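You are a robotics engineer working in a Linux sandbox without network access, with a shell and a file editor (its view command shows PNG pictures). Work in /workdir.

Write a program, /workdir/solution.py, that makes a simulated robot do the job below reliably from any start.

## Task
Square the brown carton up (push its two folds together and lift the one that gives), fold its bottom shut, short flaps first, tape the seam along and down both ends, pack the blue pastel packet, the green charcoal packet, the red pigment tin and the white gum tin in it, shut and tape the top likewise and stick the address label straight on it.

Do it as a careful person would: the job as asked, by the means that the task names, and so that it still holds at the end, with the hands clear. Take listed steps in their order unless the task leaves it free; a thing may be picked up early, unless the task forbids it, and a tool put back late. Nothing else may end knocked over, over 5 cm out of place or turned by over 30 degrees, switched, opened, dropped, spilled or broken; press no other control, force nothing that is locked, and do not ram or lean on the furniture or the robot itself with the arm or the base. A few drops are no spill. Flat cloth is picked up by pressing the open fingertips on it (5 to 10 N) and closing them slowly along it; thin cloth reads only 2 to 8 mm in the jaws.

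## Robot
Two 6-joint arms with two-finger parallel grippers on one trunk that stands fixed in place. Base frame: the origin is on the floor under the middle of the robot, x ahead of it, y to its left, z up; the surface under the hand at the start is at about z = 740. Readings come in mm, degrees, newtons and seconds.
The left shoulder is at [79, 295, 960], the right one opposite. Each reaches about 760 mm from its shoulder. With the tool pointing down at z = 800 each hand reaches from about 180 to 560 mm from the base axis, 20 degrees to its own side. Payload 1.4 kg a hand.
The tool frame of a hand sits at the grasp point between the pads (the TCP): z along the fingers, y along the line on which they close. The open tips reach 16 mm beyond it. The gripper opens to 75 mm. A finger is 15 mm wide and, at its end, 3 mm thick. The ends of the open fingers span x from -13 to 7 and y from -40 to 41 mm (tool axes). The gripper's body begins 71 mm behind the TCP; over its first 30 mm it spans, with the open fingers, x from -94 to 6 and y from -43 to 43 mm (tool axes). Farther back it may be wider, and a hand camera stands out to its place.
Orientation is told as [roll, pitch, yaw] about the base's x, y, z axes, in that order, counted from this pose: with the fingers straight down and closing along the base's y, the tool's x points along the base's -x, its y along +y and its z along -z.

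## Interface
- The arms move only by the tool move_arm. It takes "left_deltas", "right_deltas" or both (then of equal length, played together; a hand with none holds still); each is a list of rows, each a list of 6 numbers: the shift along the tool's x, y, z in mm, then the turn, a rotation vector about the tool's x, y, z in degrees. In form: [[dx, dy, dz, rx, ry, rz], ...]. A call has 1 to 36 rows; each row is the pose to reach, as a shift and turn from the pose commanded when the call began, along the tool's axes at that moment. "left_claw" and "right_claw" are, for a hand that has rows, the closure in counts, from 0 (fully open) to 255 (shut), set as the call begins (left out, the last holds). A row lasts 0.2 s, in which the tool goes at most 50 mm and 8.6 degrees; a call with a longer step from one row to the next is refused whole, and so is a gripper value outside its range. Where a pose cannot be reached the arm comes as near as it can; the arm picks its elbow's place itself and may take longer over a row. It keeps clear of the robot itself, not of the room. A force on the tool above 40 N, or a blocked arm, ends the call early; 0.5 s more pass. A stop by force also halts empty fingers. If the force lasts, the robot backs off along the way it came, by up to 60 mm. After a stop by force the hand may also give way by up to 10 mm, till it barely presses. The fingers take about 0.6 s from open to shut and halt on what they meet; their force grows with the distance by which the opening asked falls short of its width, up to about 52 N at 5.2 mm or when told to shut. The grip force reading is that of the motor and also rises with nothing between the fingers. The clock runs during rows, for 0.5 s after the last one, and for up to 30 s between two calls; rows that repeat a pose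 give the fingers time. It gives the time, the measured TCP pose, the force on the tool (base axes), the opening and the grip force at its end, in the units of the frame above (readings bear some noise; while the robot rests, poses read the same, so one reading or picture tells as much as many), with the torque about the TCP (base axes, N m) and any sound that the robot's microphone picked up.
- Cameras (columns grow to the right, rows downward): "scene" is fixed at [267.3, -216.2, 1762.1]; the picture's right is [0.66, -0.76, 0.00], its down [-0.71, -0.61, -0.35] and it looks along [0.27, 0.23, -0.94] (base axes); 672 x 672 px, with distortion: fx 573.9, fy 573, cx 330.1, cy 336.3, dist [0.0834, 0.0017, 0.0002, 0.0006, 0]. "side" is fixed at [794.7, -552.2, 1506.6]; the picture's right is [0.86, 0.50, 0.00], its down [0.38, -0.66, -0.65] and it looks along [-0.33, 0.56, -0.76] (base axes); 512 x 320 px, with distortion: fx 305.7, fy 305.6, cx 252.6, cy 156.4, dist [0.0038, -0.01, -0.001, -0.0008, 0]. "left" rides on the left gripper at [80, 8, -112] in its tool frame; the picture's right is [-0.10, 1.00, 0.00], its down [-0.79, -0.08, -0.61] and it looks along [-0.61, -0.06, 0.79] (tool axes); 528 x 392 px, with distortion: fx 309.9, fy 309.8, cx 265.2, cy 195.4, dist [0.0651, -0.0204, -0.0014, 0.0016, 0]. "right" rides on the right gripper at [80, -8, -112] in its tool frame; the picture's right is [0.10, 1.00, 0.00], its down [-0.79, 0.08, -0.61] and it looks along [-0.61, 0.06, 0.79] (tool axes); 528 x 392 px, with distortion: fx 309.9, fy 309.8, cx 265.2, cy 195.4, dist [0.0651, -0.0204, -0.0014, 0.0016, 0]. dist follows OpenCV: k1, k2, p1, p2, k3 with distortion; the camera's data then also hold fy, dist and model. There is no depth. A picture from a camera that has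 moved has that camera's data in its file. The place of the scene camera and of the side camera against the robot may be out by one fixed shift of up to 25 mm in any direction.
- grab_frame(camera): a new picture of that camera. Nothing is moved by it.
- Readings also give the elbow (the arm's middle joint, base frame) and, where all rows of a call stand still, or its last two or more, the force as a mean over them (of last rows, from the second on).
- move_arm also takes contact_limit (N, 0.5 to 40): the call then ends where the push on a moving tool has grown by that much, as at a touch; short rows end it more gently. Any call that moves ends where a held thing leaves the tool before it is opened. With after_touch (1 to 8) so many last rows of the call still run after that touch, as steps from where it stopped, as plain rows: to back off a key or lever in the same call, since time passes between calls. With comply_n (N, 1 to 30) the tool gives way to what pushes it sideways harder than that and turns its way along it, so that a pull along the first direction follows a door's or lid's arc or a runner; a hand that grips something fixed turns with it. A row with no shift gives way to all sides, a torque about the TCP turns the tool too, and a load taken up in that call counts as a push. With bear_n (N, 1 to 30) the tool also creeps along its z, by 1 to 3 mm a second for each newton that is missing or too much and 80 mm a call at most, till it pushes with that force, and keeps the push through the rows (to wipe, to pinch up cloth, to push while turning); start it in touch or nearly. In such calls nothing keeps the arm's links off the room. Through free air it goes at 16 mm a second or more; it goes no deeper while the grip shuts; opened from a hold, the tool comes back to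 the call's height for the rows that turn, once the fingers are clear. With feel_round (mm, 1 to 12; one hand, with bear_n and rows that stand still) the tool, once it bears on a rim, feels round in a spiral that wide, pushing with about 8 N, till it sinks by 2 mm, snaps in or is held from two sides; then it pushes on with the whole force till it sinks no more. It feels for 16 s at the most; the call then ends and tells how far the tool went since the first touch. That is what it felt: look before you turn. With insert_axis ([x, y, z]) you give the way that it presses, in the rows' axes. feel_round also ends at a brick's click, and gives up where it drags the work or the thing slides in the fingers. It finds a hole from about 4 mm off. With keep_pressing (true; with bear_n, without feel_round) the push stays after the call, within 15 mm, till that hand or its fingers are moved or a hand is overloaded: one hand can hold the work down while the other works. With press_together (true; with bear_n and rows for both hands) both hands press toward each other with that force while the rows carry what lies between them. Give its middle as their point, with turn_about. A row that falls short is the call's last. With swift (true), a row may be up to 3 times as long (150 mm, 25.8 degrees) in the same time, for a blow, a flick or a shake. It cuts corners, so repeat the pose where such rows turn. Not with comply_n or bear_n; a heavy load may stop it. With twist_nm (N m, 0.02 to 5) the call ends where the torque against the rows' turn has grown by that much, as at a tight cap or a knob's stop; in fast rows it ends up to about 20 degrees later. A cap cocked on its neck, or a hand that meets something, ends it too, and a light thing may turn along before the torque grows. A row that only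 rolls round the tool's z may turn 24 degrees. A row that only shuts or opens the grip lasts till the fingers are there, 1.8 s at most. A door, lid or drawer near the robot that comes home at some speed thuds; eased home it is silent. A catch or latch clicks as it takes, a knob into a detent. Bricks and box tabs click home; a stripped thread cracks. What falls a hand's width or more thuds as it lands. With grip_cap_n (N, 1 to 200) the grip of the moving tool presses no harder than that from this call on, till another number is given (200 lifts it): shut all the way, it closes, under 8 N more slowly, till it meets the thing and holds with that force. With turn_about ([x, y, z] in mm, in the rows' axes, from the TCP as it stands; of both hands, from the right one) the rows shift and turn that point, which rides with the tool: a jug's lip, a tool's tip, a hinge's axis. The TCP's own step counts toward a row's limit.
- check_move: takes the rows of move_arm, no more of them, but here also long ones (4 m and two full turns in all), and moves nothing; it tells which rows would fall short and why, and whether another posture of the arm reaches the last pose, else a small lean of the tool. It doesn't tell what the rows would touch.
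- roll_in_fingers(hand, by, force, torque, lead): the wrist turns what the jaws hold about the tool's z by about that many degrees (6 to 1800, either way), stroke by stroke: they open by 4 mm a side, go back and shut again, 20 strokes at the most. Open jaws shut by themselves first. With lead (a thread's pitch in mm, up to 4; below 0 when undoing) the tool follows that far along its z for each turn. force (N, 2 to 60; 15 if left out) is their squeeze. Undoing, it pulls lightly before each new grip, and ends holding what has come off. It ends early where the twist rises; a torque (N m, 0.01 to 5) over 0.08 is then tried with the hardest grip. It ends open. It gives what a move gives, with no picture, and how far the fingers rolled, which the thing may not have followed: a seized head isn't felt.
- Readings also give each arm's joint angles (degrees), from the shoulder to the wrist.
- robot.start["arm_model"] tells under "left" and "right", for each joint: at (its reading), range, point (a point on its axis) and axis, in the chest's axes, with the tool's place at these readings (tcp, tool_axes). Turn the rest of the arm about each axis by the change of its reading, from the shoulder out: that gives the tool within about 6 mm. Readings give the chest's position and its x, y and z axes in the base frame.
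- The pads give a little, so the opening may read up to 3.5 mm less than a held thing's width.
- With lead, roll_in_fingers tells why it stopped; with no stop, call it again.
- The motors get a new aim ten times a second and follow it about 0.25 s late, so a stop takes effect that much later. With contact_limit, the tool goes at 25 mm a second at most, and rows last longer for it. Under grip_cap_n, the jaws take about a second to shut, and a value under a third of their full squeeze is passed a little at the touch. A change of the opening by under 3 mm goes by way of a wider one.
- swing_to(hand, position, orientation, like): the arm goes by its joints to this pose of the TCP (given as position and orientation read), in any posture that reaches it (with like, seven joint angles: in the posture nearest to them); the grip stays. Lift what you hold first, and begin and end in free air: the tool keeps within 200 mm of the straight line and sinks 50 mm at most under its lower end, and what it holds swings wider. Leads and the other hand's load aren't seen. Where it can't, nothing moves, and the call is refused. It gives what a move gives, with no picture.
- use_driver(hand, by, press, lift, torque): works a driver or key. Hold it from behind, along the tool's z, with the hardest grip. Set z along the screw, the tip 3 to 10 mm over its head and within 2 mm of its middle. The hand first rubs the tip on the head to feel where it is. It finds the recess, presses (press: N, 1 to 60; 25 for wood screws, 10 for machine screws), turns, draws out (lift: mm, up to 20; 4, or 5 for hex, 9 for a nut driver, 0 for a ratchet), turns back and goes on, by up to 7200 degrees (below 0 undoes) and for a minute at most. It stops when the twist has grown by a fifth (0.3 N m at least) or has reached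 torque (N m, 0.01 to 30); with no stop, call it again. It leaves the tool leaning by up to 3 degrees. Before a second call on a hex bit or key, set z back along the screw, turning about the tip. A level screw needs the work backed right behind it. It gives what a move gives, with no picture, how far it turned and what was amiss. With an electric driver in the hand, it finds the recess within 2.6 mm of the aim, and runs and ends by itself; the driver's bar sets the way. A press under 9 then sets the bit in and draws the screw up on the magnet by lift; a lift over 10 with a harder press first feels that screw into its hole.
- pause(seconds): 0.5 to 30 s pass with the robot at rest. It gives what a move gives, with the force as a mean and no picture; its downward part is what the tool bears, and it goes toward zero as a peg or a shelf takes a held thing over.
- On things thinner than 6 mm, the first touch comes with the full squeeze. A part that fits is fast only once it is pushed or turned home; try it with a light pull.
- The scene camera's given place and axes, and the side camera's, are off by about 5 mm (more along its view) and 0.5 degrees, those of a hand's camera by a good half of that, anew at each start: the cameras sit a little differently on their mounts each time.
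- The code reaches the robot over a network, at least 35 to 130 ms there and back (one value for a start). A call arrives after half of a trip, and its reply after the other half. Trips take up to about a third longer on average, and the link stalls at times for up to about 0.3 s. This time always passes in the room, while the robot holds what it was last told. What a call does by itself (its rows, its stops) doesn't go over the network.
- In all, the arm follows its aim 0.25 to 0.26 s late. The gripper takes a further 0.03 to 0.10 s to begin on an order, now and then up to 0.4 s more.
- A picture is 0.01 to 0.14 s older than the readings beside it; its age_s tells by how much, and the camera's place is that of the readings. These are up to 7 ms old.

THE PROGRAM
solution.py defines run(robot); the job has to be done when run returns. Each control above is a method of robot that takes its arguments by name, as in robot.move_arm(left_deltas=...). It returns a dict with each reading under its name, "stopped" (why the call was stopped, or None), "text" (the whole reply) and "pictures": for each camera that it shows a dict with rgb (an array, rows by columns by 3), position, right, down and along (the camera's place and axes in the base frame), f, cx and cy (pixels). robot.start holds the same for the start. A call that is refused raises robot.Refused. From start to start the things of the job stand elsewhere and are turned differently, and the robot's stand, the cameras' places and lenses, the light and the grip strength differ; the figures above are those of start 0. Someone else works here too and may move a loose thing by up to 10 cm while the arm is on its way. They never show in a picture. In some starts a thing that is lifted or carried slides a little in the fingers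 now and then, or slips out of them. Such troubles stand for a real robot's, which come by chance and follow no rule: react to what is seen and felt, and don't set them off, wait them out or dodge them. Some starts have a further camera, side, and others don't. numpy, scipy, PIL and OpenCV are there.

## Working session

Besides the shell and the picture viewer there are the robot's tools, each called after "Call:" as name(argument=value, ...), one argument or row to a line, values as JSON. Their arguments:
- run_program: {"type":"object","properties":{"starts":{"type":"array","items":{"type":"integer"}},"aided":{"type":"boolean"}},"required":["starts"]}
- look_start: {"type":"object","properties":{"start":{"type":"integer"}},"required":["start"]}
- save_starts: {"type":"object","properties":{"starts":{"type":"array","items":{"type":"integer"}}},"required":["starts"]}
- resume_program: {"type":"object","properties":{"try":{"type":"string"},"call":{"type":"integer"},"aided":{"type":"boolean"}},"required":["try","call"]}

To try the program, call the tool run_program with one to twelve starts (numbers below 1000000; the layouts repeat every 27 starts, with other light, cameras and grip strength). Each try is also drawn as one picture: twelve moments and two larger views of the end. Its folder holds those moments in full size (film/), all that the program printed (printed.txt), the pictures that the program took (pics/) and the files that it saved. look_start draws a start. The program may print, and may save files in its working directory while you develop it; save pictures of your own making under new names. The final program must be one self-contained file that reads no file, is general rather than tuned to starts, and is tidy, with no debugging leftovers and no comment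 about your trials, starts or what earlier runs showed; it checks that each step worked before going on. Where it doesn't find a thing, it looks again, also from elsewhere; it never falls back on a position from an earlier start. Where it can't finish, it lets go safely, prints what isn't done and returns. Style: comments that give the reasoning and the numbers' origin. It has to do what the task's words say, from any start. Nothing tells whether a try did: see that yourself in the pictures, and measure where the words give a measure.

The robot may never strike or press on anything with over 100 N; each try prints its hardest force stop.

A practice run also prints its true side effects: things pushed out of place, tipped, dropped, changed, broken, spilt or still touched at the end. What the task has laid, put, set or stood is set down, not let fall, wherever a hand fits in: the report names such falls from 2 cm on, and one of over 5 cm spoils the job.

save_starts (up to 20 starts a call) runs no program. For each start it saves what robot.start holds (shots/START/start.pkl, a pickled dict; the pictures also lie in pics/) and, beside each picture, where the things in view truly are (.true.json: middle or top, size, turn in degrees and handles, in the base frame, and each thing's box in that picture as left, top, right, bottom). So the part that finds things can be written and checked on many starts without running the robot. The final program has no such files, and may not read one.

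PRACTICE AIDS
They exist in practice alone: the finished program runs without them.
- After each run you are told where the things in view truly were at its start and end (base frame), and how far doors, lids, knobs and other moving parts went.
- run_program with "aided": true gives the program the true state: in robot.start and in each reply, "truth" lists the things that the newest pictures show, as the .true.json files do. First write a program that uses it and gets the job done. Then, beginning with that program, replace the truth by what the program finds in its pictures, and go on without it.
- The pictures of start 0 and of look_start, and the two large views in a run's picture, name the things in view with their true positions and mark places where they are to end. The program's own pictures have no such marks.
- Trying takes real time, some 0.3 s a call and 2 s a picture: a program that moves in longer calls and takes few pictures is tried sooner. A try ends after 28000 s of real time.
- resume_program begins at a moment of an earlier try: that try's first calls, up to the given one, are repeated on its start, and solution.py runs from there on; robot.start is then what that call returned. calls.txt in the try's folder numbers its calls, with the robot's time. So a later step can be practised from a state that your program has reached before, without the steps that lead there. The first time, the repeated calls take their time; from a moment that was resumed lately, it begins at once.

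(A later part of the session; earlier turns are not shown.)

```bash
cd /workdir && cat src/65_places.py src/70_goods.py
```

```text
# ---------------------------------------------------------------- where to work

def free_plan(outlines, edges=(0, 1000)):
    """A function that tells how far points are from the convex hulls of the outlines and from the table's edges."""
    free = ((PLAN[..., 0] > edges[0]) & (PLAN[..., 1] < edges[1])).astype(np.uint8)
    for points in outlines:
        cv2.fillConvexPoly(free, cv2.convexHull(((points - PLAN[0, 0])[:, 1::-1] / CELL).round().astype(np.int32)), 0)
    distances = CELL * cv2.distanceTransform(free, cv2.DIST_L2, 5)

    def gap(points):
        cells = ((points - PLAN[0, 0])[..., :2] / CELL).round().astype(int).clip(0, np.array(free.shape) - 1)
        return distances[cells[..., 0], cells[..., 1]]
    return gap


def on_table(x, y, yaw):
    return np.stack(np.broadcast_arrays(x, y, TABLE), -1), rz(yaw)


def carried(pose, points):
    return pose[0][..., None, :] + points @ transposed(pose[1])


# The outline of the flat carton, and of that with room for a fingertip beside each fold.
FLAT_OUTLINE = vec(*[(x, y, 0) for x in np.linspace(-120, 290, 18) for y in (-137, 137)],
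                   *[(x, y, 0) for x in (-120, 290) for y in np.linspace(-137, 137, 12)])
SQUARING_OUTLINE = np.vstack([FLAT_OUTLINE, [(x, y, 0) for x in (-175, 325) for y in (-40, 0, 40)]])
FOOTPRINT = block(-124, 124, -89, 89, 0, 1).corners
# At this heading the right hand can lead the gun along the whole seam while the left one holds the carton.
WORK_HEADING = -38


def squaring_merit(scene, x, y, yaw):
    """How well the flat carton lies for both hands, and so that the right one can get at its bottom flaps after."""
    gap = free_plan([corners_of(part) for part in scene.parts("carton", *GOODS)])
    clear = gap(carried(on_table(x, y, yaw), SQUARING_OUTLINE)).min(-1)
    return (np.minimum(clear - 22, 0) / 10 + np.minimum(x - max(430, scene.edges[0] + 75), 0) / 25
            - ((x - 440) / 70) ** 2 - ((y + 70) / 75) ** 2 - ((yaw + 88) / 14) ** 2)


def choose_places(scene):
    """Where the carton is squared, where it is folded and taped, and where the left hand can reach down into it."""
    x, y, yaw = grid(np.arange(380, 500, 6.0), np.arange(-160, 30, 8.0), np.arange(-100, -69, 3.0))
    k = np.argmax(squaring_merit(scene, x, y, yaw))
    scene.squaring_spot = on_table(x[k], y[k], yaw[k])
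    scene.work_spot = on_table(max(400, scene.edges[0] + 120), -70, WORK_HEADING)
    places = PLAN[(norm((PLAN - shoulder("left"))[..., :2]) < 425) & (PLAN[..., 0] > scene.edges[0] + 80)]
    scene.packing_spot = on_table(*places[np.argmin(norm(places - scene.work_spot[0]))][:2], WORK_HEADING)


def carton_zones(scene):
    """The parts of the table that the carton is going to pass over."""
    squaring = np.vstack([carried(pose, SQUARING_OUTLINE) for pose in (scene.squaring_spot, scene.things["carton"].pose)])
    working = np.vstack([carried(pose, FOOTPRINT) for pose in (scene.work_spot, scene.packing_spot)])
    return [squaring, working] if scene.things["carton"].build is lying_carton_parts else [working]


# ---------------------------------------------------------------- sliding things over the table

# Of cardboard or tin on the table, as the hands feel it.
TABLE_FRICTION = 0.4


def drag_ways(scene, name, tips, target):
    """For each hand, the places and orientations of its fingertips as they slide a thing to the target pose."""
    thing, ways = scene.things[name], {}
    poses = list(zip(*poses_between(thing.pose, target, 3)))
    for hand, tip in tips.items():
        places = [carried(pose, tip)[0] for pose in poses]
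        rooms = [scene.parts(name) + thing.build(pose, thing.shape) for pose in poses]
        if len(tips) == 2:
            for room, place, pose in zip(rooms, places, poses):
                far = carried(pose, tips[other(hand)])[0]
                room.append(fence((place + far) / 2, far - place))
        ways[hand] = list(zip(places, steer(scene.body.arms[hand], places, [Room(room) for room in rooms], pointing(-Z))))
    return ways


def drag(scene, name, tips, target, press):
    """Slide a thing to the target pose by shut fingertips that press on it at tips (its own axes)."""
    body, ways = scene.body, drag_ways(scene, name, tips, target)
    above = {hand: Goal(way[0][0] + 45 * Z, way[0][1]) for hand, way in ways.items()}
    body.travel({**dict.fromkeys(HANDS, ASIDE), **above}, scene.room(), dict.fromkeys(tips, 75))
    before = scene.things[name].pose
    if not scene.confirm(name, *tips):
        raise GiveUp(f"the {name} was no longer in its place")
    shift = scene.things[name].place - before[0]
    body.move({hand: Goal(way[0][0] + shift + 15 * Z) for hand, way in ways.items()}, dict.fromkeys(tips, 0), rows=5)
    body.settle(*tips)
    body.move({hand: [Goal(way[0][0] + shift + 3 * Z), Goal(way[0][0] + shift, None, -press * Z)]
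               for hand, way in ways.items()}, rows=3)
    pushes = {hand: TABLE_FRICTION * (press + 0.7) * unit(way[-1][0] - way[0][0] + 1e-6) - press * Z
              for hand, way in ways.items()}
    body.move({hand: [Goal(way[0][0] + shift, None, pushes[hand]), *[Goal(*key, pushes[hand]) for key in way[1:]],
                      Goal(*way[-1], -press * Z)] for hand, way in ways.items()}, step=8, rows=3)
    # The lean of the soft arms is taken back before they lift, or they would flick the thing on.
    ends = {hand: body.pose(hand)[0] for hand in tips}
    body.move({hand: [Goal(ends[hand], None, -press * Z), Goal(ends[hand] + 4 * Z), Goal(ends[hand] + 50 * Z)]
               for hand in tips}, rows=2)
    moved = np.mean([ends[hand] - way[-1][0] for hand, way in ways.items()], 0) * vec(1, 1, 0)
    scene.things[name] = Thing(scene.things[name].build, (target[0] + moved, target[1]), scene.things[name].shape)
    for hand in tips:
        body.grip(hand, 75)
    scene.confirm(name, *tips)


# ---------------------------------------------------------------- handling the goods

# Firm enough for things of about 1 N, and a good deal less than the jaws' full squeeze on a cardboard packet.
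GOODS_GRIP = 22


def extent(name):
    """Length, width and height of one of the goods."""
    return 2 * resting(GOODS[name]).parts()[0].shape.half


def foot(name):
    """Points round the foot of one of the goods, in its own axes."""
    ring = rz(np.arange(0, 360, 22.5))[:, :, 0]
    return (ring if "tin" in name else ring / np.abs(ring).max(1)[:, None]) * extent(name) / 2


def grasps(name):
    """Poses of the fingertips on one of the goods (own axes), and the hand's lean in each."""
    yaw, lean = grid(np.arange(0, 360, 5 if "tin" in name else 180), np.arange(-60, 61, 3))
    axes, (c, s), height = rz(yaw) @ about(1, lean) @ DOWN, cs(np.abs(lean)), extent(name)[2]
    # The ends of the pads are to lie on the sides, over the middle, with the tips 5 mm clear of the table.
    # At a great lean the camera comes down to the table, and the grasp has to be higher.
    level = np.max([0 * s + height - 26, 5 + 7 * s, np.minimum(82 * s - 136 * c + 38, height - 6)], 0)
    return (9 * axes[:, :, 2] * vec(1, 1, 0) + np.outer(level, Z), axes), np.abs(lean)


def jaws_for(name):
    return min(75, extent(name)[1] + 24)


def grasp_merits(scene, hand, name, pose=None):
    poses, lean = grasps(name)
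    places, axes = chained(pose or scene.things[name].pose, poses)
    scores = [ease(scene.body.arms[hand], places + up * Z, axes, scene.room(name), jaws_for(name)) for up in (0, 55)]
    return np.min(scores, 0) - (lean / 45) ** 2


def check_hold(scene, hand, name):
    # The pads give, so the opening reads up to 3.5 mm less than the width.
    if not -7 < scene.body.opening(hand) - extent(name)[1] < 3:
        raise GiveUp(f"the {name} is not in the fingers")


def take(scene, hand, name, suits=0):
    """Pick one of the goods up with the best grasp that suits what follows.  Gives the grasp."""
    body, poses = scene.body, grasps(name)[0]
    k = best_of(grasp_merits(scene, hand, name) + suits, f"take the {name}")
    grasp = poses[0][k], poses[1][k]
    place, axes = chained(scene.things[name].pose, grasp)
    body.travel({other(hand): ASIDE, hand: Goal(place + 55 * Z, axes)}, scene.room(), {hand: jaws_for(name)})
    if not scene.confirm(name, hand):
        raise GiveUp(f"the {name} was no longer in its place")
    place, axes = chained(scene.things[name].pose, grasp)
    body.move({hand: Goal(place + 38 * Z, axes)}, rows=2)
    body.settle(hand)
    body.move({hand: Goal(place)}, step=9)
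    body.grip(hand, 0, rows=5, grip_cap_n=GOODS_GRIP)
    body.arms[hand].held = np.c_[carried(inverse(grasp), foot(name)) + TIP, np.ones(16)]
    body.move({hand: Goal(place + 16 * Z)}, step=8)
    check_hold(scene, hand, name)
    return grasp


def set_down(scene, hand, name, pose, grasp):
    """Lower what the hand holds to the pose, let it go and draw the fingers up clear of it."""
    body = scene.body
    place, axes = chained(pose, grasp)
    body.move({hand: Goal(place + 12 * Z, axes)}, step=15)
    body.settle(hand)
    body.move({hand: Goal(place - Z, axes, -Z)}, step=5)
    check_hold(scene, hand, name)
    body.grip(hand, extent(name)[1] + 12)
    body.arms[hand].held = NOTHING
    scene.things[name] = Thing(GOODS[name], pose)
    body.move({hand: Goal(place + 45 * Z)}, step=12)


def parking_merit(scene, name, pose):
    """Above 0 where one of the goods is out of the carton's way and the left hand can take it from straight above."""
    points = carried(pose, foot(name))
    from_things = free_plan([corners_of(part) for part in scene.parts(name, "carton")])(points).min(-1)
    from_zones = free_plan(carton_zones(scene), scene.edges)(points).min(-1)
    reach = norm((pose[0] - shoulder("left"))[..., :2])
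    return np.min([(from_things - 16) / 20, (from_zones - 18) / 20, (470 - reach) / 30, (reach - 250) / 30], 0)


def shift_good(scene, hand, name):
    """Carry one of the goods to a parking place or, with the right hand, to where the left one can take over."""
    body, arm, old = scene.body, scene.body.arms[hand], scene.things[name]
    grasp = take(scene, hand, name)
    poses = on_table(*grid(np.arange(220, 640, 10.0), np.arange(-50, 520, 10.0), np.arange(0, 360, 15.0)))
    if hand == "left":
        # Filling the table from its left edge leaves the most room for the others.
        spare, liking = parking_merit(scene, name, poses), poses[0][:, 1] / 400
    else:
        gap = free_plan([corners_of(part) for part in scene.parts(name)], scene.edges)
        spare = (gap(carried(poses, foot(name))).min(-1) - 10) / 20
        liking = -norm((poses[0] - shoulder("left"))[:, :2]).clip(min=470) / 60
    places, axes = chained(poses, grasp)
    q, margin = arm.joints(places, axes)
    merit = np.where((spare > 0) & (margin > 2), 2 * spare.clip(max=1) + liking, -np.inf)
    merit -= np.abs(q - body.q(hand)).max(1) / 150
    best = np.argsort(-merit)[:1500]
    held, arm.held = arm.held, NOTHING
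    scores = merit[best] + np.min([ease(arm, places[best] + up * Z, axes[best], scene.room(name), jaws_for(name))
                                   for up in (0, 45)], 0)
    arm.held = held
    if not np.isfinite(scores).any():
        set_down(scene, hand, name, old.pose, grasp)
        raise GiveUp(f"there was no room to put the {name} aside")
    k = best[np.argmax(scores)]
    body.carry_low(hand, Goal(places[k], axes[k]), scene.room(name))
    set_down(scene, hand, name, (poses[0][k], poses[1][k]), grasp)


def draw_near(scene, name):
    """Slide one of the goods by the shortest clear line to where a hand can grasp it."""
    thing = scene.things[name]
    gap = free_plan([corners_of(part) for part in scene.parts(name)], scene.edges)
    now = gap(carried(thing.pose, foot(name))).min()
    for length, hand, bend in zip(*grid(np.arange(30, 200, 20), HANDS, [0, 25, -25, 50, -50, 80, -80])):
        way = rz(heading(shoulder(hand) - thing.place) + bend)[:, 0]
        target, short = (thing.place + length * way, thing.axes), (thing.place + (length - 15) * way, thing.axes)
        if (gap(carried(poses_between(thing.pose, target, 12), foot(name))).min() > min(now - 3, 12)
                and min(grasp_merits(scene, hand, name, pose).max() for pose in (target, short)) > -2.5):
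            # Pressed well behind its middle, a tin is further from tipping forward.
            tips = {hand: (extent(name)[2] * Z - 10 * way @ thing.axes)[None]}
            try:
                drag_ways(scene, name, tips, target)
            except GiveUp:
                continue
            return drag(scene, name, tips, target, 4.5)
    raise GiveUp(f"the {name} is out of reach")


def park(scene, name):
    """See that one of the goods lies ready for packing, out of the carton's way."""
    for _ in range(4):
        if parking_merit(scene, name, scene.things[name].pose) > -0.25:
            return
        # What the right hand takes has to be picked up once more, so the left one may strain a little further.
        merits = [grasp_merits(scene, hand, name).max() - 1.0 * (hand == "right") for hand in HANDS]
        if np.isfinite(merits).any():
            shift_good(scene, HANDS[np.argmax(merits)], name)
        else:
            draw_near(scene, name)
    raise GiveUp(f"the {name} could not be put aside")
```

```bash
cd /workdir && cat src/75_opening.py src/80_folding.py; cat dev/y6.py dev/y4.py
```

```text
# ---------------------------------------------------------------- making the carton up

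# Where the fingertips press on the flat carton to slide it: on its two upper walls, well apart.
FLAT_TIPS = {"left": vec((-40, 20, 11)), "right": vec((190, 20, 13))}


def lay_out(scene):
    """Bring the flat carton to where both hands can get at its folds."""
    def merit(pose):
        return squaring_merit(scene, *pose[0][:2], heading(pose[1][:, 0]))

    for _ in range(3):
        if merit(scene.things["carton"].pose) > merit(scene.squaring_spot) - 0.7:
            return
        drag(scene, "carton", FLAT_TIPS, scene.squaring_spot, 6)


def carton_corners(thing):
    return np.vstack([corners_of(part) for part in thing.parts()])


def see_carton(scene, spread, hands=HANDS):
    """Fit the carton to a picture from each hand, and to further ones if those leave a doubt."""
    old, views = scene.things["carton"], []
    points = carton_corners(old)[::3]
    for count, hand in enumerate([*hands, *HANDS, *HANDS]):
        views.append(scene.look(hand, points, distances=(300, 480), unlike=views))
        if count + 1 >= len(hands):
            found = scene.eyes.fit(old, views, spread)
            if found.share > 0.55:
                scene.things["carton"] = found
                return found
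    raise GiveUp("the carton was not seen as expected")


# The push that turns the walls is great while they lie flat and falls as they rise: corner angles and newtons.
OPENING_PUSH = np.array([(0, 25), (10, 22), (20, 15), (30, 8), (45, 4), (60, 2), (75, 1), (108, 1), (114, 0)])
# Slid so far to the right, the carton stays within the right hand's reach as it leans over.
SLIDE = 110


def fold_goal(thing, hand, angle, slide=0, up=0, out=0, share=1):
    """Where a hand works on its fold of the lying carton at a corner angle, and its push."""
    u, v, _ = thing.axes.T
    push = -SIDE[hand] * np.interp(angle, *OPENING_PUSH.T) * u
    if hand == "left":
        # It holds the left fold back till the wall above that begins to lean over it.
        along, height = np.interp(angle, [108, 120, 135], [-123, -193, -263]), np.interp(angle, [108, 120, 135], [3, 63, 133])
        lean, down = np.interp(angle, [85, 100], [35, 48]), np.interp(angle, [20, 35], [3, 1]) * (slide == 0)
        up += 12 * (slide > 0)
    else:
        # Leaning over the fold, the finger keeps it from riding up and off the tip.
        along, height = WIDTH * vec(*cs(angle)) + (115, np.interp(angle, [0, 10, 95, 135], [3, -10, -8, -14]))
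        lean, down = np.interp(angle, [20, 85, 110, 135], [25, 10, 30, 35]), 2 * ramp(angle, 70, 100)
    return Goal(thing.place + (along + slide + SIDE[hand] * out) * u + (height + up) * Z,
                turn(v, -lean) @ axes_from(-Z, -v), share * (push - down * Z))


def press_open(scene, widest):
    """Push the two folds together and lead the right one, which gives, up and over to the widest angle."""
    body, start = scene.body, scene.things["carton"].shape[CORNER] - FLAT_CORNER

    def goals(angle, **changes):
        return {hand: fold_goal(scene.things["carton"], hand, angle, **changes) for hand in HANDS}

    def follow(*stages):
        body.move({hand: [stage[hand] for stage in stages] for hand in HANDS}, rows=3)

    body.travel(goals(start, up=70, out=17), scene.room(), dict.fromkeys(HANDS, 75))
    if not scene.confirm("carton", *HANDS):
        raise GiveUp("the carton was no longer in its place")
    body.move(goals(start, up=20, out=17, share=0), dict.fromkeys(HANDS, 0), step=12)
    body.settle(*HANDS)
    # The fingertips feel for the table, so as to catch folds that are only 7 mm thick.
    body.move({hand: goal._replace(force=-2 * Z) for hand, goal in goals(start, out=17).items()}, rows=6)
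    follow(goals(start, share=0.2), goals(start, share=0.6), goals(start))
    for angles in ((10, 20, 30), (45, 60, 75, 85)):
        follow(*[goals(max(angle, start)) for angle in angles])
        u = scene.things["carton"].axes[:, 0]
        if sum(SIDE[hand] * (body.aim(hand).place - body.pose(hand)[0]) @ u for hand in HANDS) > 45:
            raise GiveUp("a fold slipped off the fingertips")
    follow(*[goals(85, slide=slide) for slide in (1, SLIDE / 2, SLIDE)])
    follow(*[goals(angle, slide=SLIDE) for angle in (95, 108, 114, 120, (120 + widest) / 2, widest)])
    body.wait(4)
    body.move({"right": [goals(angle, slide=SLIDE, up=out / 2, out=out, share=0)["right"]
                         for angle, out in ((120, 0), (105, 5), (90, 15), (80, 50))]})
    scene.things["carton"] = scene.things["carton"].changed(np.r_[0.85 * SLIDE * u, 0, 0, 0, 88 - start, np.zeros(8)])


def standing(pose, corner, lower, upper):
    """The carton with an open or shut end on a table pose; lower and upper are the folds of short and long flaps."""
    foot = HEIGHT / 2 + (FLAP if lower[1] == 0 else BOARD)
    return Thing(carton_parts, (pose[0] + foot * Z, pose[1]), np.r_[corner, lower[::-1] * 2, upper[::-1] * 2])


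def stand_up(scene):
    """Lift the squared carton by its upper near flap, so that it swings over and stands on its top flaps."""
    body, arm, thing = scene.body, scene.body.arms["right"], scene.things["carton"]
    corner, (u, v, _) = thing.shape[CORNER], thing.axes.T
    pivot, hinge = vec(0, HEIGHT / 2 + FLAP, 0), vec(WIDTH * cs(corner)[0], -HEIGHT / 2, WIDTH + 1.5 * BOARD)
    tilts = np.arange(0, 91, 10)

    def way(spot, side, last_pitch):
        """Poses of the fingertips, which hold the flap 30 mm from its edge and bend it a little toward the robot."""
        begin, end = chained(thing.pose, (pivot, np.eye(3))), chained(spot, (-(WIDTH / 2 + BOARD) * Y, np.eye(3)))
        shares = ramp(tilts, 10, 80)
        ground = stepped(begin, np.outer(shares, pose_step(begin, end)))
        axes = about(0, -np.minimum(tilts + 30 - 10 * shares, last_pitch)) @ axes_from(Y, side * X)
        return chained(ground, (about(0, -tilts) @ (hinge - pivot) - (FLAP - 30) * axes[:, :, 2], axes))

    def before(places, axes, back, up):
        return Goal(places[0] - back * v + (up - 28) * Z, axes[0])

    choices, scores = [], []
    for back, right, side, last_pitch in zip(*grid([0, 20], np.arange(0, 151, 30), [1, -1], [78, 70])):
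        spot = scene.work_spot[0] - vec(back, right, 0), scene.work_spot[1]
        choices.append((spot, *way(spot, side, last_pitch)))
        first = before(*choices[-1][1:], 60, 25)
        scores.append(min(ease(arm, *choices[-1][1:], scene.room("carton")).min(),
                          ease(arm, first.place[None], first.axes[None], scene.room(), 57)[0])
                      - np.hypot(2 * back, right) / 150 + last_pitch / 30)
    spot, places, axes = choices[best_of(scores, "lift the carton by its flap")[0]]
    body.travel({"left": ASIDE, "right": before(places, axes, 60, 25)}, scene.room(), {"right": 57})
    body.move({"right": before(places, axes, 45, 12)}, rows=2)
    body.settle("right")
    body.move({"right": before(places, axes, 6, 0)}, step=12)
    body.move({"right": Goal(places[0])}, {"right": 0}, rows=6, grip_cap_n=200)
    if not 0.5 < body.opening("right") < 7:
        raise GiveUp("the flap to lift the carton by was missed")
    body.move({"right": map(Goal, places[1:], axes[1:])}, step=15)
    scene.things["carton"] = standing(spot, corner, (0, 0), (0, 0))
    body.grip("right", 45)
    body.move({"right": Goal(places[-1] - 50 * axes[-1][:, 2])}, step=15)


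# ---------------------------------------------------------------- moving and folding the standing carton

def carrying_ways(scene, poses):
    """How to take the carton through the poses between the hands, and how well that goes.

    The left hand's open fingertips turn with their end wall.  The right hand's shut ones only serve as a pivot.
    """
    thing, arms = scene.things["carton"], scene.body.arms
    rooms = [Room(scene.parts("carton") + thing.build(pose, thing.shape)) for pose in poses]
    places = {hand: [pose[0] + SIDE[hand] * (LENGTH / 2 + BOARD + 4) * pose[1][:, 0] for pose in poses] for hand in HANDS}
    roll, lean = grid(np.arange(0, 360, 7.5), np.arange(-60, 61, 5))
    own = about(0, roll) @ about(1, 90 + lean)
    scores = np.min([ease(arms["left"], place, pose[1] @ own, room, CARRYING_JAWS, touching=True)
                     for place, pose, room in zip(places["left"], poses, rooms)], 0) - (lean / 60) ** 2
    k = best_of(scores, "hold the carton by its left end")
    axes = {"left": [pose[1] @ own[k] for pose in poses],
            "right": steer(arms["right"], places["right"], rooms, pointing(-poses[0][1][:, 0], 90))}
    return {hand: list(zip(places[hand], axes[hand])) for hand in HANDS}, scores[k]


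CARRYING_JAWS = 60


def carry_carton(scene, poses, squeeze=6):
    """Take the carton through the poses, its end walls pressed between the hands."""
    body, thing = scene.body, scene.things["carton"]
    ways = carrying_ways(scene, poses)[0]

    def at(k, gap=0, push=0):
        inward = {hand: -SIDE[hand] * poses[k][1][:, 0] for hand in HANDS}
        return {hand: Goal(ways[hand][k][0] - gap * inward[hand], ways[hand][k][1], push * inward[hand]) for hand in HANDS}

    def follow(*stages, **options):
        body.move({hand: [stage[hand] for stage in stages] for hand in HANDS}, **options)

    body.travel(at(0, 25), scene.room(), {"left": CARRYING_JAWS, "right": 0})
    body.settle(*HANDS)
    follow(at(0, 6), at(0), at(0, 0, squeeze), rows=3)
    follow(*[at(k, 0, squeeze) for k in range(1, len(poses))], step=10, rows=3)
    scene.things["carton"] = Thing(thing.build, poses[-1], thing.shape)
    follow(at(-1), at(-1, 8), at(-1, 25), rows=3)


def slide_to(scene, spot):
    thing = scene.things["carton"]
    target = spot[0] + (thing.place[2] - TABLE) * Z, spot[1]
    carry_carton(scene, list(zip(*poses_between(thing.pose, target, 3))))


def quarter_turn(thing, sense, place):
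    """Poses in which the carton is lifted just clear of the table, rolled about its length, and set down at the place."""
    corners = carried(inverse(thing.pose), carton_corners(thing))
    rolls = np.r_[0, np.linspace(0, 90, 7), 90]
    axes = thing.axes @ about(0, sense * rolls)
    heights = TABLE - (axes @ corners.T)[:, 2].min(1) + np.r_[0, np.full(7, 15), 0]
    places = thing.place + np.outer(rolls / 90, place - thing.place)
    return list(zip(np.c_[places[:, :2], heights], axes))


# Which of the four flaps each hand folds, and how far from the hinge its fingertips press.
SHORT, LONG = {"left": 3, "right": 1}, {"left": 2, "right": 0}


def folded(thing, flaps, angle):
    shape = thing.shape.copy()
    shape[TOP][list(flaps.values())] = angle
    return Thing(thing.build, thing.pose, shape)


def folding_ways(scene, flaps, angles, radii):
    """For each hand the places, orientations and pushing directions of its fingertips on its flap at those angles."""
    thing, ways = scene.things["carton"], {}
    stages = [folded(thing, flaps, angle).parts() for angle in angles]
    for hand, k in flaps.items():
        frames = [parts[3 * k + 2].pose for parts in stages]
        inward = thing.parts()[3 * k].pose[1][:, 1]
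        places = [frame[0] + frame[1] @ vec(0, -7, radius) for frame, radius in zip(frames, radii)]
        rooms = [Room([*scene.parts("carton"), *parts, fence(thing.place, inward)]) for parts in stages]
        axes = steer(scene.body.arms[hand], places, rooms, pointing(inward - Z, 90))
        ways[hand] = list(zip(places, axes, [frame[1][:, 1] for frame in frames]))
    return ways


def crease(scene, flaps, angles, radii, pushes):
    """Bend two opposite flaps at once, so that the two pushes cancel, and hold them till the creases have set."""
    body, ways = scene.body, folding_ways(scene, flaps, angles, radii)

    def at(k, push=0, gap=0):
        return {hand: Goal(way[k][0] - gap * way[k][2], way[k][1], push * way[k][2]) for hand, way in ways.items()}

    def follow(*stages, **options):
        body.move({hand: [stage[hand] for stage in stages] for hand in HANDS}, **options)

    body.travel(at(0, gap=25), scene.room(), dict.fromkeys(HANDS, 0))
    body.settle(*HANDS)
    follow(at(0, gap=5), rows=3)
    extra = 0
    for k in [*range(1, len(angles)), -1]:
        follow(at(k, pushes[k] + extra), rows=4)
        # The stiffness of the board is not known beforehand: what the hands lag behind is made up for.
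        extra += np.clip(0.15 * np.mean([(way[k][0] - body.pose(hand)[0]) @ way[k][2] for hand, way in ways.items()]), -2, 2)
    body.wait(5)
    rest = 0.62 * angles[-1]
    back = [k for k in range(len(angles) - 1)[::-1] if angles[k] > rest - 25]
    follow(*[at(k, 0.4 * pushes[k] * (angles[k] > rest + 10), 4) for k in back], at(back[-1], gap=35), rows=3)
    scene.things["carton"] = folded(scene.things["carton"], flaps, rest)


SHORT_ANGLES = np.r_[0:151:25, 162]
SHORT_RADII = np.interp(SHORT_ANGLES, [60, 130], [64, 58])
LONG_ANGLES = np.r_[0:91:15]
LONG_RADII = np.full(7, 64)


def fold_short(scene):
    crease(scene, SHORT, SHORT_ANGLES, SHORT_RADII, np.interp(SHORT_ANGLES, [0, 160], [1.5, 5]))


def fold_long(scene):
    crease(scene, LONG, LONG_ANGLES, LONG_RADII, np.interp(LONG_ANGLES, [0, 90], [2, 9]))
__name__='x'
exec(open('/workdir/dev/y4.py').read())
def ws(hand,way,R0=np.eye(3)):
    a=s.body.arms[hand]; print('  ',hand,' '.join('(%s m%d)'%(I(100*R0.T@w[1][:,2]),a.joints(w[0],w[1])[1]) for w in way),'q6',I([a.joints(w[0],w[1])[0][5] for w in way]))
for k in(23,5):
    s=scene_of(k); choose_places(s); print(k,s.work_spot[0],s.packing_spot[0])
    for n in GOODS: del s.things[n]
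    R0=s.work_spot[1]
    def T(f,*a):
        try: return f(*a)
        except GiveUp as e: print('  !!',e)
    s.things['carton']=Thing(lying_carton_parts,(s.squaring_spot[0]+vec(10,-85,0),rz(-85)),[89]+[0]*8)
    for h in HANDS: s.body.drives[h].aim=s.body.drives[h].sent=s.body.robot.cmd[h]=ASIDE
    s.body.opening=lambda h:3
    T(stand_up,s); print(' stood at',s.things['carton'].place)
    for lower in((0,0),(90,90)):
        s.things['carton']=standing(s.work_spot,90,lower,(0,0)); print(' short',lower)
        for h,w in (T(folding_ways,s,SHORT,SHORT_ANGLES,SHORT_RADII) or {}).items(): ws(h,w,R0)
        s.things['carton']=standing(s.work_spot,90,lower,(100,0)); print(' long')
        for h,w in (T(folding_ways,s,LONG,LONG_ANGLES,LONG_RADII) or {}).items(): ws(h,w,R0)
    for sense in(1,-1):
        s.things['carton']=standing(s.work_spot,90,(0,0),(90,90))
        for tgt in(s.work_spot,s.packing_spot):
            P=quarter_turn(s.things['carton'],sense,tgt[0]); r=T(carrying_ways,s,P); print(' turn',sense,r and round(r[1],2))
            if r: [ws(h,w[::4],R0) for h,w in r[0].items()]
            s.things['carton'].pose=P[-1]
exec(open('/workdir/dev/new.py').read())
def scene_of(k):
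    f=Fake(k); s=loads(open(f'dev/sc{k}.bin','rb').read()); s.body.robot=f
    for h in HANDS: f.cmd[h]=s.body.drives[h].sent
    f.r=dict(s.body.reply); return s
Scene.confirm=lambda *a:True
check_hold=lambda *a:None
Body.settle=lambda *a,**k:None
def plan(s,extra=()):
    im=np.full((*(np.array(PLAN.shape[:2])*3//2),3),255,'u1')
    def px(p): return np.stack([(PLAN[0,-1,1]-p[...,1])/CELL*1.5,(PLAN[-1,0,0]-p[...,0])/CELL*1.5],-1).astype(np.int32)
    for p in s.parts(): cv2.polylines(im,[cv2.convexHull(px(corners_of(p)))],True,(0,130,0))
    for p in extra: cv2.polylines(im,[cv2.convexHull(px(p))],True,(255,0,0))
    cv2.polylines(im,[px(vec((900,s.edges[1]),s.edges,(s.edges[0],-700)))],False,(0,0,255)); return im
if __name__=='__main__' and len(sys.argv)>1:
  ims=[]
  for n in('draw_near','shift_good'): traced(n)
  for k in map(int,sys.argv[1:]):
    s=scene_of(k); choose_places(s); t=time.time(); print(k,s.squaring_spot[0],heading(s.squaring_spot[1][:,0]),s.packing_spot[0])
    for n in sorted(GOODS,key=lambda n:norm(s.things[n].place-shoulder('left'))):
        try: park(s,n)
        except GiveUp as e: print('!!',n,e)
    print(round(time.time()-t),'s; robot',round(s.body.robot.t)); ims.append(plan(s,carton_zones(s)))
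  sheet(ims,3)
```

```bash
cd /workdir && cat build.py dev/harness.py dev/new.py dev/x3.py; cat dev/steps.py
```

```text
"""build.py [dev/exp.py [TRY:STAGE ...]]  -> solution.py (with the dev harness if an experiment is named)"""
import sys,glob,base64,zlib,os
src=''.join(open(f).read() for f in sorted(glob.glob('/workdir/src/*.py')))
if len(sys.argv)>1:
    res={}
    for a in sys.argv[2:]:
        run,stage=a.split(':'); 
        for d in glob.glob(f'/workdir/runs/{run}*'):
            f=glob.glob(f'{d}/ck_{stage}_*.bin')
            if not f: print(d,'no checkpoint'); continue
            f=sorted(f,key=lambda s:float(s.split('_')[-1][:-4]))[-1]
            t=float(f.split('_')[-1][:-4]); calls=[l.split() for l in open(d+'/calls.txt') if l.split() and l.split()[0].isdigit()]
            c=[c for c in calls if abs(float(c[1])-t)<.11]
            print('resume',os.path.basename(d),'call',c[-1][0] if c else None,'t',t)
            res[t]=base64.b64encode(open(f,'rb').read()).decode()
    src+='\nRESUME=%r\n'%res+open('/workdir/dev/harness.py').read()+open(sys.argv[1]).read()
open('/workdir/solution.py','w').write(src)
import pickle,io,zlib,base64,sys,time,traceback,types
np.set_printoptions(precision=1,suppress=True,linewidth=170)
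_G=globals(); LOG=[]; TRUTH={}; NOW=[0.]; VIEWS=[]
def _names():
    N={id(v):k for k,v in _G.items() if isinstance(v,(type,types.FunctionType))}
    N.update({id(v):('GOODS',k) for k,v in GOODS.items()}); return N
def dumps(o):
    N=_names(); f=io.BytesIO()
    class P(pickle.Pickler):
        def persistent_id(s,x):
            if isinstance(x,Spy): return 'ROBOT'
            if isinstance(x,(type,types.FunctionType)) and id(x) in N and getattr(x,'__module__','')==__name__: return N[id(x)]
    P(f).dump(o); return zlib.compress(f.getvalue(),3)
def loads(b,robot=None):
    class U(pickle.Unpickler):
        def persistent_load(s,k): return robot if k=='ROBOT' else GOODS[k[1]] if isinstance(k,tuple) else _G[k]
    return U(io.BytesIO(zlib.decompress(b))).load()
def _vget(s):
    d=dict(s.__dict__); d['gain']=(s.image[...,:3].mean((0,1))/s.rgb.mean((0,1))); del d['image']; d['rgb']=cv2.imencode('.jpg',s.rgb[...,::-1],[1,97])[1]; d['free']=cv2.imencode('.png',s.free.astype('u1'))[1]; return d
def _vset(s,d):
    s.__dict__.update(d); s.rgb=cv2.imdecode(d['rgb'],1)[...,::-1]; s.free=cv2.imdecode(d['free'],0)>0; s.image=cv2.GaussianBlur((s.rgb*d['gain']).astype('f4'),(0,0),.8)
    s.image=np.dstack([s.image,table_brightness(s.image,s.free)])
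View.__getstate__=_vget; View.__setstate__=_vset
def log(*a):
    with open('log.txt','a') as f: print('%.1f'%NOW[0],*a,file=f)
class Spy:
    def __init__(s,r): s.r=r; s.start=r.start; s.Refused=r.Refused; s.take(r.start)
    def take(s,rep):
        NOW[0]=rep.get('time_s',NOW[0])
        for t in rep.get('truth',[]) or []: TRUTH[t['name']]=dict(t,t=NOW[0])
    def __getattr__(s,n):
        def call(**k):
            rep=getattr(s.r,n)(**k); s.take(rep)
            odd=[x for x in rep if 'out of reach' in x]
            if rep.get('stopped') or odd: log('STOP',rep.get('stopped'),[(x,rep[x]) for x in odd],[np.round(rep.get(h+'_joint angles'))for h in HANDS])
            if rep.get('heard'): log('heard',rep['heard'])
            return rep
        return call
def checkpoint(scene,stage):
    scene.body.reply={k:v for k,v in scene.body.reply.items() if k!='pictures'}
    open('ck_%s_%.2f.bin'%(stage,NOW[0]),'wb').write(dumps(scene)); log('== checkpoint',stage)
def restore(robot):
    for t,b in RESUME.items():
        if abs(t-robot.start['time_s'])<.11: return loads(base64.b64decode(b),robot)
def run(robot):
    robot=Spy(robot); scene=restore(robot) or Scene(robot)
    try: main(scene)
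    except Exception: print('FAILED at',NOW[0],traceback.format_exc()[-700:]); log(traceback.format_exc())
    open('views.bin','wb').write(dumps((VIEWS,TRUTH)))
TN={'blue packet':'blue pastel packet','green packet':'green charcoal packet','red tin':'red pigment tin','white tin':'white gum tin','carton':'brown carton','gun':'red tape gun','label':'address label'}
def traced(name):
    f=_G[name]
    def g(*a,**k):
        log('>',name,*[x for x in a if isinstance(x,(str,int,float))])
        try: return f(*a,**k)
        except GiveUp as e: log('!',name,e); raise
    g.__name__=name; _G[name]=g
_fit=Eyes.fit
def fit(s,thing,views,*a,**k):
    r=_fit(s,thing,views,*a,**k); log('fit',len(views),'share %.2f'%r.share,r.place,'%.1f'%heading(r.axes[:,0]),'moved',r.place-thing.place,r.shape if len(r.shape) else ''); return r
if 'NOLOG' not in _G: Eyes.fit=fit
def tr(name):
    t=TRUTH.get(TN.get(name,name)); return t and (t['centre'],t.get('yaw'),t.get('tilt'),round(NOW[0]-t['t']))
def ctruth():
    A=[];B=[];DA=[];DB=[]; T={k[13:]:v for k,v in TRUTH.items() if k.startswith('brown carton ') and v['t']>=NOW[0]-.5}
    for s_,(a,w,h,ax) in dict(front=(0,-86.75,50.5,[1,0,0]),back=(0,86.75,50.5,[-1,0,0]),left=(-121.75,0,47,[0,0,-1]),right=(121.75,0,47,[0,0,1])).items():
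        for e,sg in(('bottom',-1),('top',1)):
            t=T.get('%s %s flap'%(s_,e))
            if t:
                A.append([a,sg*h,w]);B.append(t['pivot'])
                if w: DA.append(np.array(ax)*sg*100); DB.append(np.array(t['axis'])*100)
    ang={''.join(w[0] for w in k.split()):round(t['now']) for k,t in sorted(T.items()) if 'now' in t and k!='back wall' and abs(t['now'])>1.5}
    if len(A)<3: return None,None,ang
    A=np.array(A,float);B=np.array(B,float); R=Rotation.align_vectors(np.vstack([B-B.mean(0)]+DB),np.vstack([A-A.mean(0)]+DA))[0].as_matrix()
    return B.mean(0)-R@A.mean(0),R,ang
def I(a): return ','.join(str(int(round(x))) for x in a)
def pr(body,tag='',hands=HANDS,cam='scene'):
    body.robot.grab_frame(camera=cam); c,R,ang=ctruth(); s=tag
    for h in hands: p=body.pose(h)[0]; s+=' %s %s e %s F %s'%(h[0].upper(),I(p),I(p-body.aim(h).place),I(body.felt(h)))
    if c is not None: s+=' | c %s hd %.0f up %s'%(I(c),heading(R[:,0]),I(100*R[2]))
    log(s,' '.join('%s=%d'%x for x in ang.items()))
WATCH=[0]; _move=Body.move
def move(s,goals,*a,**k):
    _move(s,goals,*a,**k)
    if WATCH[0]: pr(s,'',list(goals))
Body.move=move
_picture=Scene.picture
def picture(s,hand):
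    v=_picture(s,hand)
    if 'NOLOG' not in _G and WATCH[0]: VIEWS.append((v,ctruth(),NOW[0]))
    return v
Scene.picture=picture
import glob,pickle,json,time,sys,os
RESUME={}; NOLOG=1
for f_ in sorted(glob.glob('/workdir/src/*.py'))+['/workdir/dev/harness.py']: exec(compile(open(f_).read(),f_,'exec'))
np.set_printoptions(precision=2,suppress=True,linewidth=170)
def log(*a): print(*a)
def cam_of(p):
    U,_,V=np.linalg.svd(np.array([p['right'],p['down'],p['along']]).T); return np.array(p['position'],float),U@V
def draw(view,m,scale=1):
    im=np.ascontiguousarray(view.rgb[...,::-1]).copy(); im[~view.free]=im[~view.free]*.6+np.array([60,0,0])
    im=cv2.resize(im,None,fx=scale,fy=scale,interpolation=cv2.INTER_CUBIC)
    if m is not None:
        for p,v in zip(*m.points): cv2.circle(im,tuple(((p+.5)*scale-.5).round().astype(int)),1,(0,255,0) if v>.4 else (0,0,255),-1)
        cv2.putText(im,'%.2f'%m.share,(5,20),0,.6,(0,255,255),2)
    return im
def sheet(ims,cols,name='v/a.png',w=None):
    if w: ims=[cv2.resize(i,(w,int(w*i.shape[0]/i.shape[1])),interpolation=cv2.INTER_AREA) for i in ims]
    ims=ims+[0*ims[0]]*(-len(ims)%cols); cv2.imwrite('/workdir/'+name,np.vstack([np.hstack(ims[i:i+cols]) for i in range(0,len(ims),cols)]))
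def ori(o): return Rotation.from_euler('xyz',o,degrees=True).as_matrix()@DOWN
def load36(k,arms):
    d=pickle.load(open(f'/workdir/runs/036_start{k}/data.pkl','rb'))
    V=[View(e['pic'],arms[e['h']],np.array(e['r'][e['h']+'_joint angles'])[JOINTS],75) for e in d['D']]
    return V,{t['name']:t for e in [d['start']]+[e['g'] for e in d['D']] for t in e['truth']}
def ck(run,stage,robot=None):
    return loads(open(sorted(glob.glob(f'/workdir/runs/{run}/ck_{stage}_*.bin'),key=lambda s:float(s.split('_')[-1][:-4]))[-1],'rb').read(),robot)
def saved(run): return loads(open(f'/workdir/runs/{run}/views.bin','rb').read())
class Fake:
    """ideal robot without a world, for trying the planning"""
    Refused=RuntimeError
    def __init__(s,k=0,start=None):
        s.start=start or pickle.load(open(f'/workdir/shots/{k}/start.pkl','rb')); s.r=dict(s.start,stopped=None); s.t=0
        s.cmd={h:np.array(s.start[h+'_joint angles'])[JOINTS] for h in HANDS}; s.trace=[]
    def move_arm(s,**k):
        for h in HANDS:
            if h+'_deltas' in k:
                rows=np.array(k[h+'_deltas']); n=len(rows); c=nominal_chain(h,s.cmd[h]); P=stepped((c.place,c.axes),rows)
                s.cmd[h]=q=nominal_joints(h,P[0][-1],P[1][-1])[0]; s.r[h+'_joint angles']=np.insert(q,2,0)
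            if h+'_claw' in k: s.r[h+'_opening']=75*(1-k[h+'_claw']/255)
        s.t+=.2*n+.6; return dict(s.r)
    def pause(s,seconds): s.t+=seconds; return dict(s.r)
    def grab_frame(s,camera): return s.start
def crop(v,cam,c,r,S=420,m=None):
    px,d=v.project(cam,np.array(c,float)); h=r*v.focal[0]/d
    M=np.array([[S/2/h,0,S/2-px[0]*S/2/h],[0,S/2/h,S/2-px[1]*S/2/h]])
    im=cv2.warpAffine(np.ascontiguousarray(v.rgb[...,::-1]),M,(S,S),flags=cv2.INTER_CUBIC)
    if m is not None:
        for p,w in zip(*m.points): cv2.circle(im,tuple((M[:,:2]@p+M[:,2]).round().astype(int)),2,(0,255,0) if w>.4 else (255,0,255),-1)
        cv2.putText(im,'%.2f'%m.share,(5,20),0,.6,(0,255,255),2)
    return im
def load37(k):
    V,T=saved(f'037_start{k}'); arms={h:Arm(h) for h in HANDS}; E=Eyes(arms)
    arms['left'].errors,arms['right'].errors,E.cov=pickle.load(open(f'/workdir/dev/cal{k}.pkl','rb')); return V,T,E
def main(scene):
    WATCH[0]=1
    press_open(scene,140); checkpoint(scene,'pressed')
    t=see_carton(scene,np.r_[15,15,0,0,0,5,8,np.zeros(8)]); pr(scene.body); checkpoint(scene,'square')
def square(b,C,yaw,slide=110):
    u=rz(yaw)@X; v=np.cross(Z,u); R0=tool(-Z,-v)
    RL=rot(v,-35)@R0; RR=rot(v,-25)@R0
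    pl=C-135*u-0*v; prr=C+305*u-0*v
    b.play({'left':b.jpath('left',pl+70*Z,RL),'right':b.jpath('right',prr+70*Z,RR)},{'left':255,'right':255})
    b.go2([(pl+22*Z,RL)],[(prr+22*Z,RR)],step=15); b.go2([(pl+3*Z,RL,-2*Z)],[(prr+2*Z,RR,-2*Z)],n=6); pr(b,'go')
    b.go2([(pl+12*u,RL,-3*Z+5*u),(pl+12*u,RL,-3*Z+25*u)],[(prr-15*u+1*Z,RR,-5*u),(prr-15*u+3*Z,RR,-25*u)],n=4); pr(b,'push')
    def at(a,f,sh=0,up=0):
        c,s=cs(a); sh=sh*u
        lean=np.interp(a,[20,85,110,135],[-25,-10,-30,-35])
        r=(prr-20*u+sh+170*((c-1)*u+s*Z)-np.interp(a,[0,10,95,135],[0,10,8,14])*Z,rot(v,lean)@R0,-f*u+np.interp(a,[70,100],[0,-2])*Z)
        back=np.clip((a-108)/12,0,1)
        l=(pl+12*u+sh+up*Z+back*(-70*u+60*Z)+np.clip((a-120)/15,0,1)*(-70*u+70*Z),rot(v,np.interp(a,[85,100],[-35,-48]))@R0,((0 if up else np.interp(a,[20,35],[-3,-1]))*Z+f*u)*(1-back))
        return [l],[r]
    for grp in (((10,22),(20,15),(30,8)),((45,4),(60,2),(75,1),(85,1)),((85,1,0,12),(85,1,slide/2,12),(85,1,slide,12)),((95,1,slide,12),(108,1,slide,12)),((114,0,slide,12),(120,0,slide,12)),((128,0,slide,12),(140,0,slide,12))):
        W=[at(*x) for x in grp]
        b.go2(sum((w[0] for w in W),[]),sum((w[1] for w in W),[]),n=3); pr(b,'lift %d'%grp[-1][0])
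        if b.r['stopped']: return False
    b.r=b.robot.pause(seconds=4)
    b.play({'right':b.path('right',[(at(a,0,slide)[1][0][0]+d*(u+.5*Z),at(a,0,slide)[1][0][1]) for a,d in ((120,0),(105,5),(90,15))]+[(at(80,0,slide)[1][0][0]+40*u+40*Z,R0)])}); pr(b,'back')
    return True
def flip(b,c,u,c2,u2,F=7,sense=1):
    """squeeze the long walls, lift and spin the carton half a turn"""
    def place(t,z):
        ut=unit(u+(u2-u)*t); return np.r_[(c+(c2-c)*t)[:2],z],np.cross(Z,ut),rz(np.degrees(np.arctan2(np.cross(u,ut)[2],u@ut)))
    key=[(0,841,0),(0,920,10),(.5,930,90),(1,920,170),(1,827,180)]; R0={}
    for h in HANDS:
        n=-SG[h]*np.cross(Z,u); tilt=np.degrees(np.arccos(-RS[:,:,2]@n)); R=RS[tilt<28]; m=[]
        for t,z,a in key:
            p,f,Q=place(t,z); Rt=Q@R@rz(SG[h]*sense*a); P=p-SG[h]*88.5*f-Rt@TIP
            m+=[margins(h,P,Rt)[1],((Rt[:,2]@HULL[0].T).min(1)+P[:,2]-TABLE-15)/2]
        m=np.min(m,0); i=np.argmax(np.minimum(m,10)-.2*tilt[tilt<28]); R0[h]=R[i]; print(h,'margin',m[i],'tilt',tilt[tilt<28][i])
    def at(h,t,z,a,gap=0,F=0):
        p,f,Q=place(t,z); n=-SG[h]*f
        return p+(88.5+gap)*n,Q@R0[h]@rz(SG[h]*sense*a),-F*n+(.6*Z if F else 0)
    def go(ws,tag,**k):
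        b.go2(*[[at(h,*w) for w in ws] for h in HANDS],**k); pr(b,tag)
    b.play({h:b.jpath(h,*at(h,0,960,0,60)[:2]) for h in HANDS},{h:255 for h in HANDS})
    go([(0,841,0,25)],'beside')
    go([(0,841,0,0),(0,841,0,0,F)],'squeezed',n=4)
    go([(0,920,10,0,F)],'up',n=5); b.pic('side')
    for t,z,a in((.25,930,50),(.5,930,90),(.75,930,130),(1,920,170)): go([(t,z,a,0,F)],'spin %d'%a,n=6)
    b.pic('side')
    go([(1,827,180,0,F)],'down',n=8)
    go([(1,827,180,0,0),(1,827,180,30,0)],'let go',n=3)
    go([(1,960,180,50,0)],'clear')
def stand(b,c,u,S,u2,p0=30,p1=78):
    h='right'; v=np.cross(Z,u); b.pt[h]=np.zeros(3)
    sx=max((1,-1),key=lambda sx:b.kin[h].solve(c-122*v+87*Z,tool(rot(-u,p0)@v,sx*u))[1]+b.kin[h].solve(np.r_[S,1000.]+87*np.cross(Z,u2),tool(rot(-u2,p1)@np.cross(Z,u2),sx*u2))[1])
    R=tool(rot(-u,p0)@v,sx*u); P=c-122*v+87*Z
    b.goj(h,P-60*v+40*Z,R,claw=60); b.go(h,P-45*v+15*Z); b.settle(h,n=1); pr(b,'before flap',[h]); b.pic(h)
    b.go(h,P+8*Z,step=12); pr(b,'at flap',[h])
    b.go(h,P+40*Z+10*v,claw=255,step=7); pr(b,'pinched %s'%b.r[h+'_opening'],[h]); b.pic(h)
    piv0=c+133*v-85*Z; piv1=np.r_[S,TABLE]-85*np.cross(Z,u2)
    def at(th):
        t=np.clip((th-10)/70,0,1); ut=unit(u+(u2-u)*t); vt=np.cross(Z,ut); Q=rot(-ut,th); pitch=min(p1,th+p0-10*t)
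        z=rot(-ut,pitch)@vt
        return piv0+(piv1-piv0)*t+Q@(-183.5*vt+172*Z)-72*z,tool(z,sx*ut)
    for grp in((10,20),(30,40),(50,60),(70,80),(90,)):
        b.play({h:b.path(h,[at(t) for t in grp],step=15)}); pr(b,'stand %d'%grp[-1],[h])
    b.grip(h,100); pr(b,'open',[h])
    p,R=b.aim(h); b.go(h,p-45*R[:,2],step=15); pr(b,'off',[h]); b.pt[h]=TIP.copy()
SG={'left':-1,'right':1}
def vee(h,u,lean,fwd,twist=0):
    f=np.cross(Z,u); z=unit(-Z-SG[h]*np.tan(np.radians(lean))*u+np.tan(np.radians(fwd))*f)
    return tool(z,rz(-SG[h]*twist)@(SG[h]*u))
def fold_short(b,c,u,amax=175,hold=6):
    f=np.cross(Z,u)
    def at(h,a,out=0,F=0):
        n=-SG[h]*u; co,si=cs(a); fw=np.interp(a,[0,120],[25,10]) if h=='right' else 5; rho=np.interp(a,[60,130],[62,56]); nn=-co*n+si*Z
        return (c+47*Z-121.75*n+rho*(si*n+co*Z)+(5+out)*nn+(.8*fw-15*(h=='right'))*f,vee(h,u,np.interp(a,[0,120,165],[35,28,12]),fw,np.interp(a,[60,140],[30,10])*(h=='right')),-F*nn)
    b.play({h:b.jpath(h,at(h,0,70)[0]+50*Z,at(h,0)[1]) for h in HANDS},{h:255 for h in HANDS})
    b.go2([at('left',0,30)],[at('right',0,30)]); pr(b,'beside')
    for grp in((0,15,30),(45,60,75,90),(105,120),(135,150),(165,amax)):
        b.go2(*[[at(h,a,0,min(3,a/15)) for a in grp] for h in HANDS],n=3); pr(b,'short %d'%grp[-1])
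    b.r=b.robot.pause(seconds=hold); pr(b,'held'); b.pic('side')
    b.go2(*[[at(h,a,o) for a,o in((160,0),(140,0),(120,0),(100,5),(80,10),(60,25))] for h in HANDS],n=2); pr(b,'released')
    b.go2(*[[(at(h,0,10)[0]+70*Z,vee(h,u,35,30 if h=='right' else 10,30*(h=='right')))] for h in HANDS]); pr(b,'up')
def fold_long(b,c,u,hold=5):
    f=np.cross(Z,u)
    RH={'right':vee('right',u,32,20,20),'left':vee('left',u,50,-2,80)}; S={'left':0,'right':0}
    def dr(h,a): return cs(a)[1]*SG[h]*f+cs(a)[0]*Z
    hinge={h:c+50.5*Z-86.75*SG[h]*f for h in HANDS}
    def at(h,a,out=0,k=0,up=0):
        s=max(a,S[h]); N=k*(130*min(1,a/10)+6*a)/63
        p=hinge[h]+87*dr(h,a)-24*dr(h,s)+(8 if h=='left' else 5)*dr(h,a-90)-out*SG[h]*f+up*Z+SG[h]*np.interp(a,[45,80],[10,22])*u
        return p,RH[h],N*dr(h,s+90)
    def ang(h):
        p=b.pose(h)[0]-hinge[h]; r=np.hypot(p@f,p[2])
        return np.degrees(np.arctan2(SG[h]*p@f,p[2])+6/r),r
    b.go2(*[[(at(h,0,15,0,40)[0]+SG[h]*100*u,at(h,0)[1]),at(h,0,20,0,40)] for h in HANDS])
    b.go2(*[[at(h,0,20)] for h in HANDS]); pr(b,'beside')
    b.go2(*[[at(h,a,0,1) for a in(0,10,20,30)] for h in HANDS],n=3); pr(b,'long 30')
    k={h:1 for h in HANDS}; a=30
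    for i in range(10):
        m={h:ang(h) for h in HANDS}; print(np.array(m['left']),np.array(m['right']),k)
        if min(m[h][0] for h in HANDS)>84: break
        for h in HANDS: k[h]=round(float(np.clip(k[h]+(a-m[h][0])/60,.6,1.7)),2)
        a=min(90,min(m[h][0] for h in HANDS)+15)
        b.go2(*[[at(h,a,0,k[h])] for h in HANDS],n=4); pr(b,'long %d'%a)
        if b.r['stopped']: return
    b.pic('side')
    b.r=b.robot.pause(seconds=hold); pr(b,'held')
    b.go2(*[[at(h,80,0,.4),at(h,60,0,0,5),(at(h,50,10,0,15)[0]+SG[h]*20*u,)] for h in HANDS],n=3); pr(b,'released')
    b.pic('side')
RN=np.array([[0,0,-1],[0,-1,0],[-1,0,0.]])
TILT=8; PG=np.array([-192,33.5,-3.]); RG=ori([0,-TILT,0])@rz(180); COM=np.array([-130,48,0.])
def take_gun(b,G,yaw):
    h='right'; b.pt[h]=np.zeros(3); com=G+rz(yaw)@COM
    for y2 in np.arange(yaw,yaw+60):
        P=com+rz(y2)@(PG-COM); R=rz(y2)@RG
        if min(b.kin[h].solve(p,R)[1] for p in(P,P+100*Z))>3: break
    P0=G+rz(yaw)@PG; P0=P0+.3*(P-P0); print('gun turned by',y2-yaw)
    b.goj(h,P0+110*Z,R,claw=0); b.go(h,P0+45*Z); b.pic(h)
    b.go(h,P0,step=12); b.go(h,P,claw=255,step=4,hold=3); pr(b,'gun gripped %s'%b.r[h+'_opening'],[h])
    b.mem['load'+h]=(3.9,RG.T@(COM-PG))
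    b.go(h,P+120*Z); b.pic(h); print(things(dict(truth=b.truth)).get('red tape gun'))
    b.pt[h]=RG.T@-PG
def put_gun(b,P,R):
    h='right'; b.pt[h]=np.zeros(3)
    b.goj(h,P+130*Z,R); b.go(h,P+25*Z); b.go(h,P,F=3.9*-Z,step=6); pr(b,'gun down',[h])
    b.mem['load'+h]=(0,np.zeros(3)); b.W[h]=np.zeros(3); b.grip(h,60); b.go(h,P+90*Z); b.pt[h]=TIP.copy(); b.pic(h); print(things(dict(truth=b.truth)).get('red tape gun'))
def gun(u,phi):
    """tool axes with the gun nose down, leaning phi toward the left"""
    return np.array([np.cross(Z,u),-u,Z]).T@rx(-phi)@RN@RG
def hold_seam(b,c,u,F=12):
    h='left'; R=vee(h,u,36,5); p=c-80*u+54*Z
    b.play({h:b.path(h,[(p+90*Z-20*u,R)])},{h:0}); b.pic(h)
    b.play({h:b.path(h,[(p+40*Z,R),(p+20*Z,R,-5*Z),(p,R,-F*Z)],n=3)}); pr(b,'seam held',[h])
```

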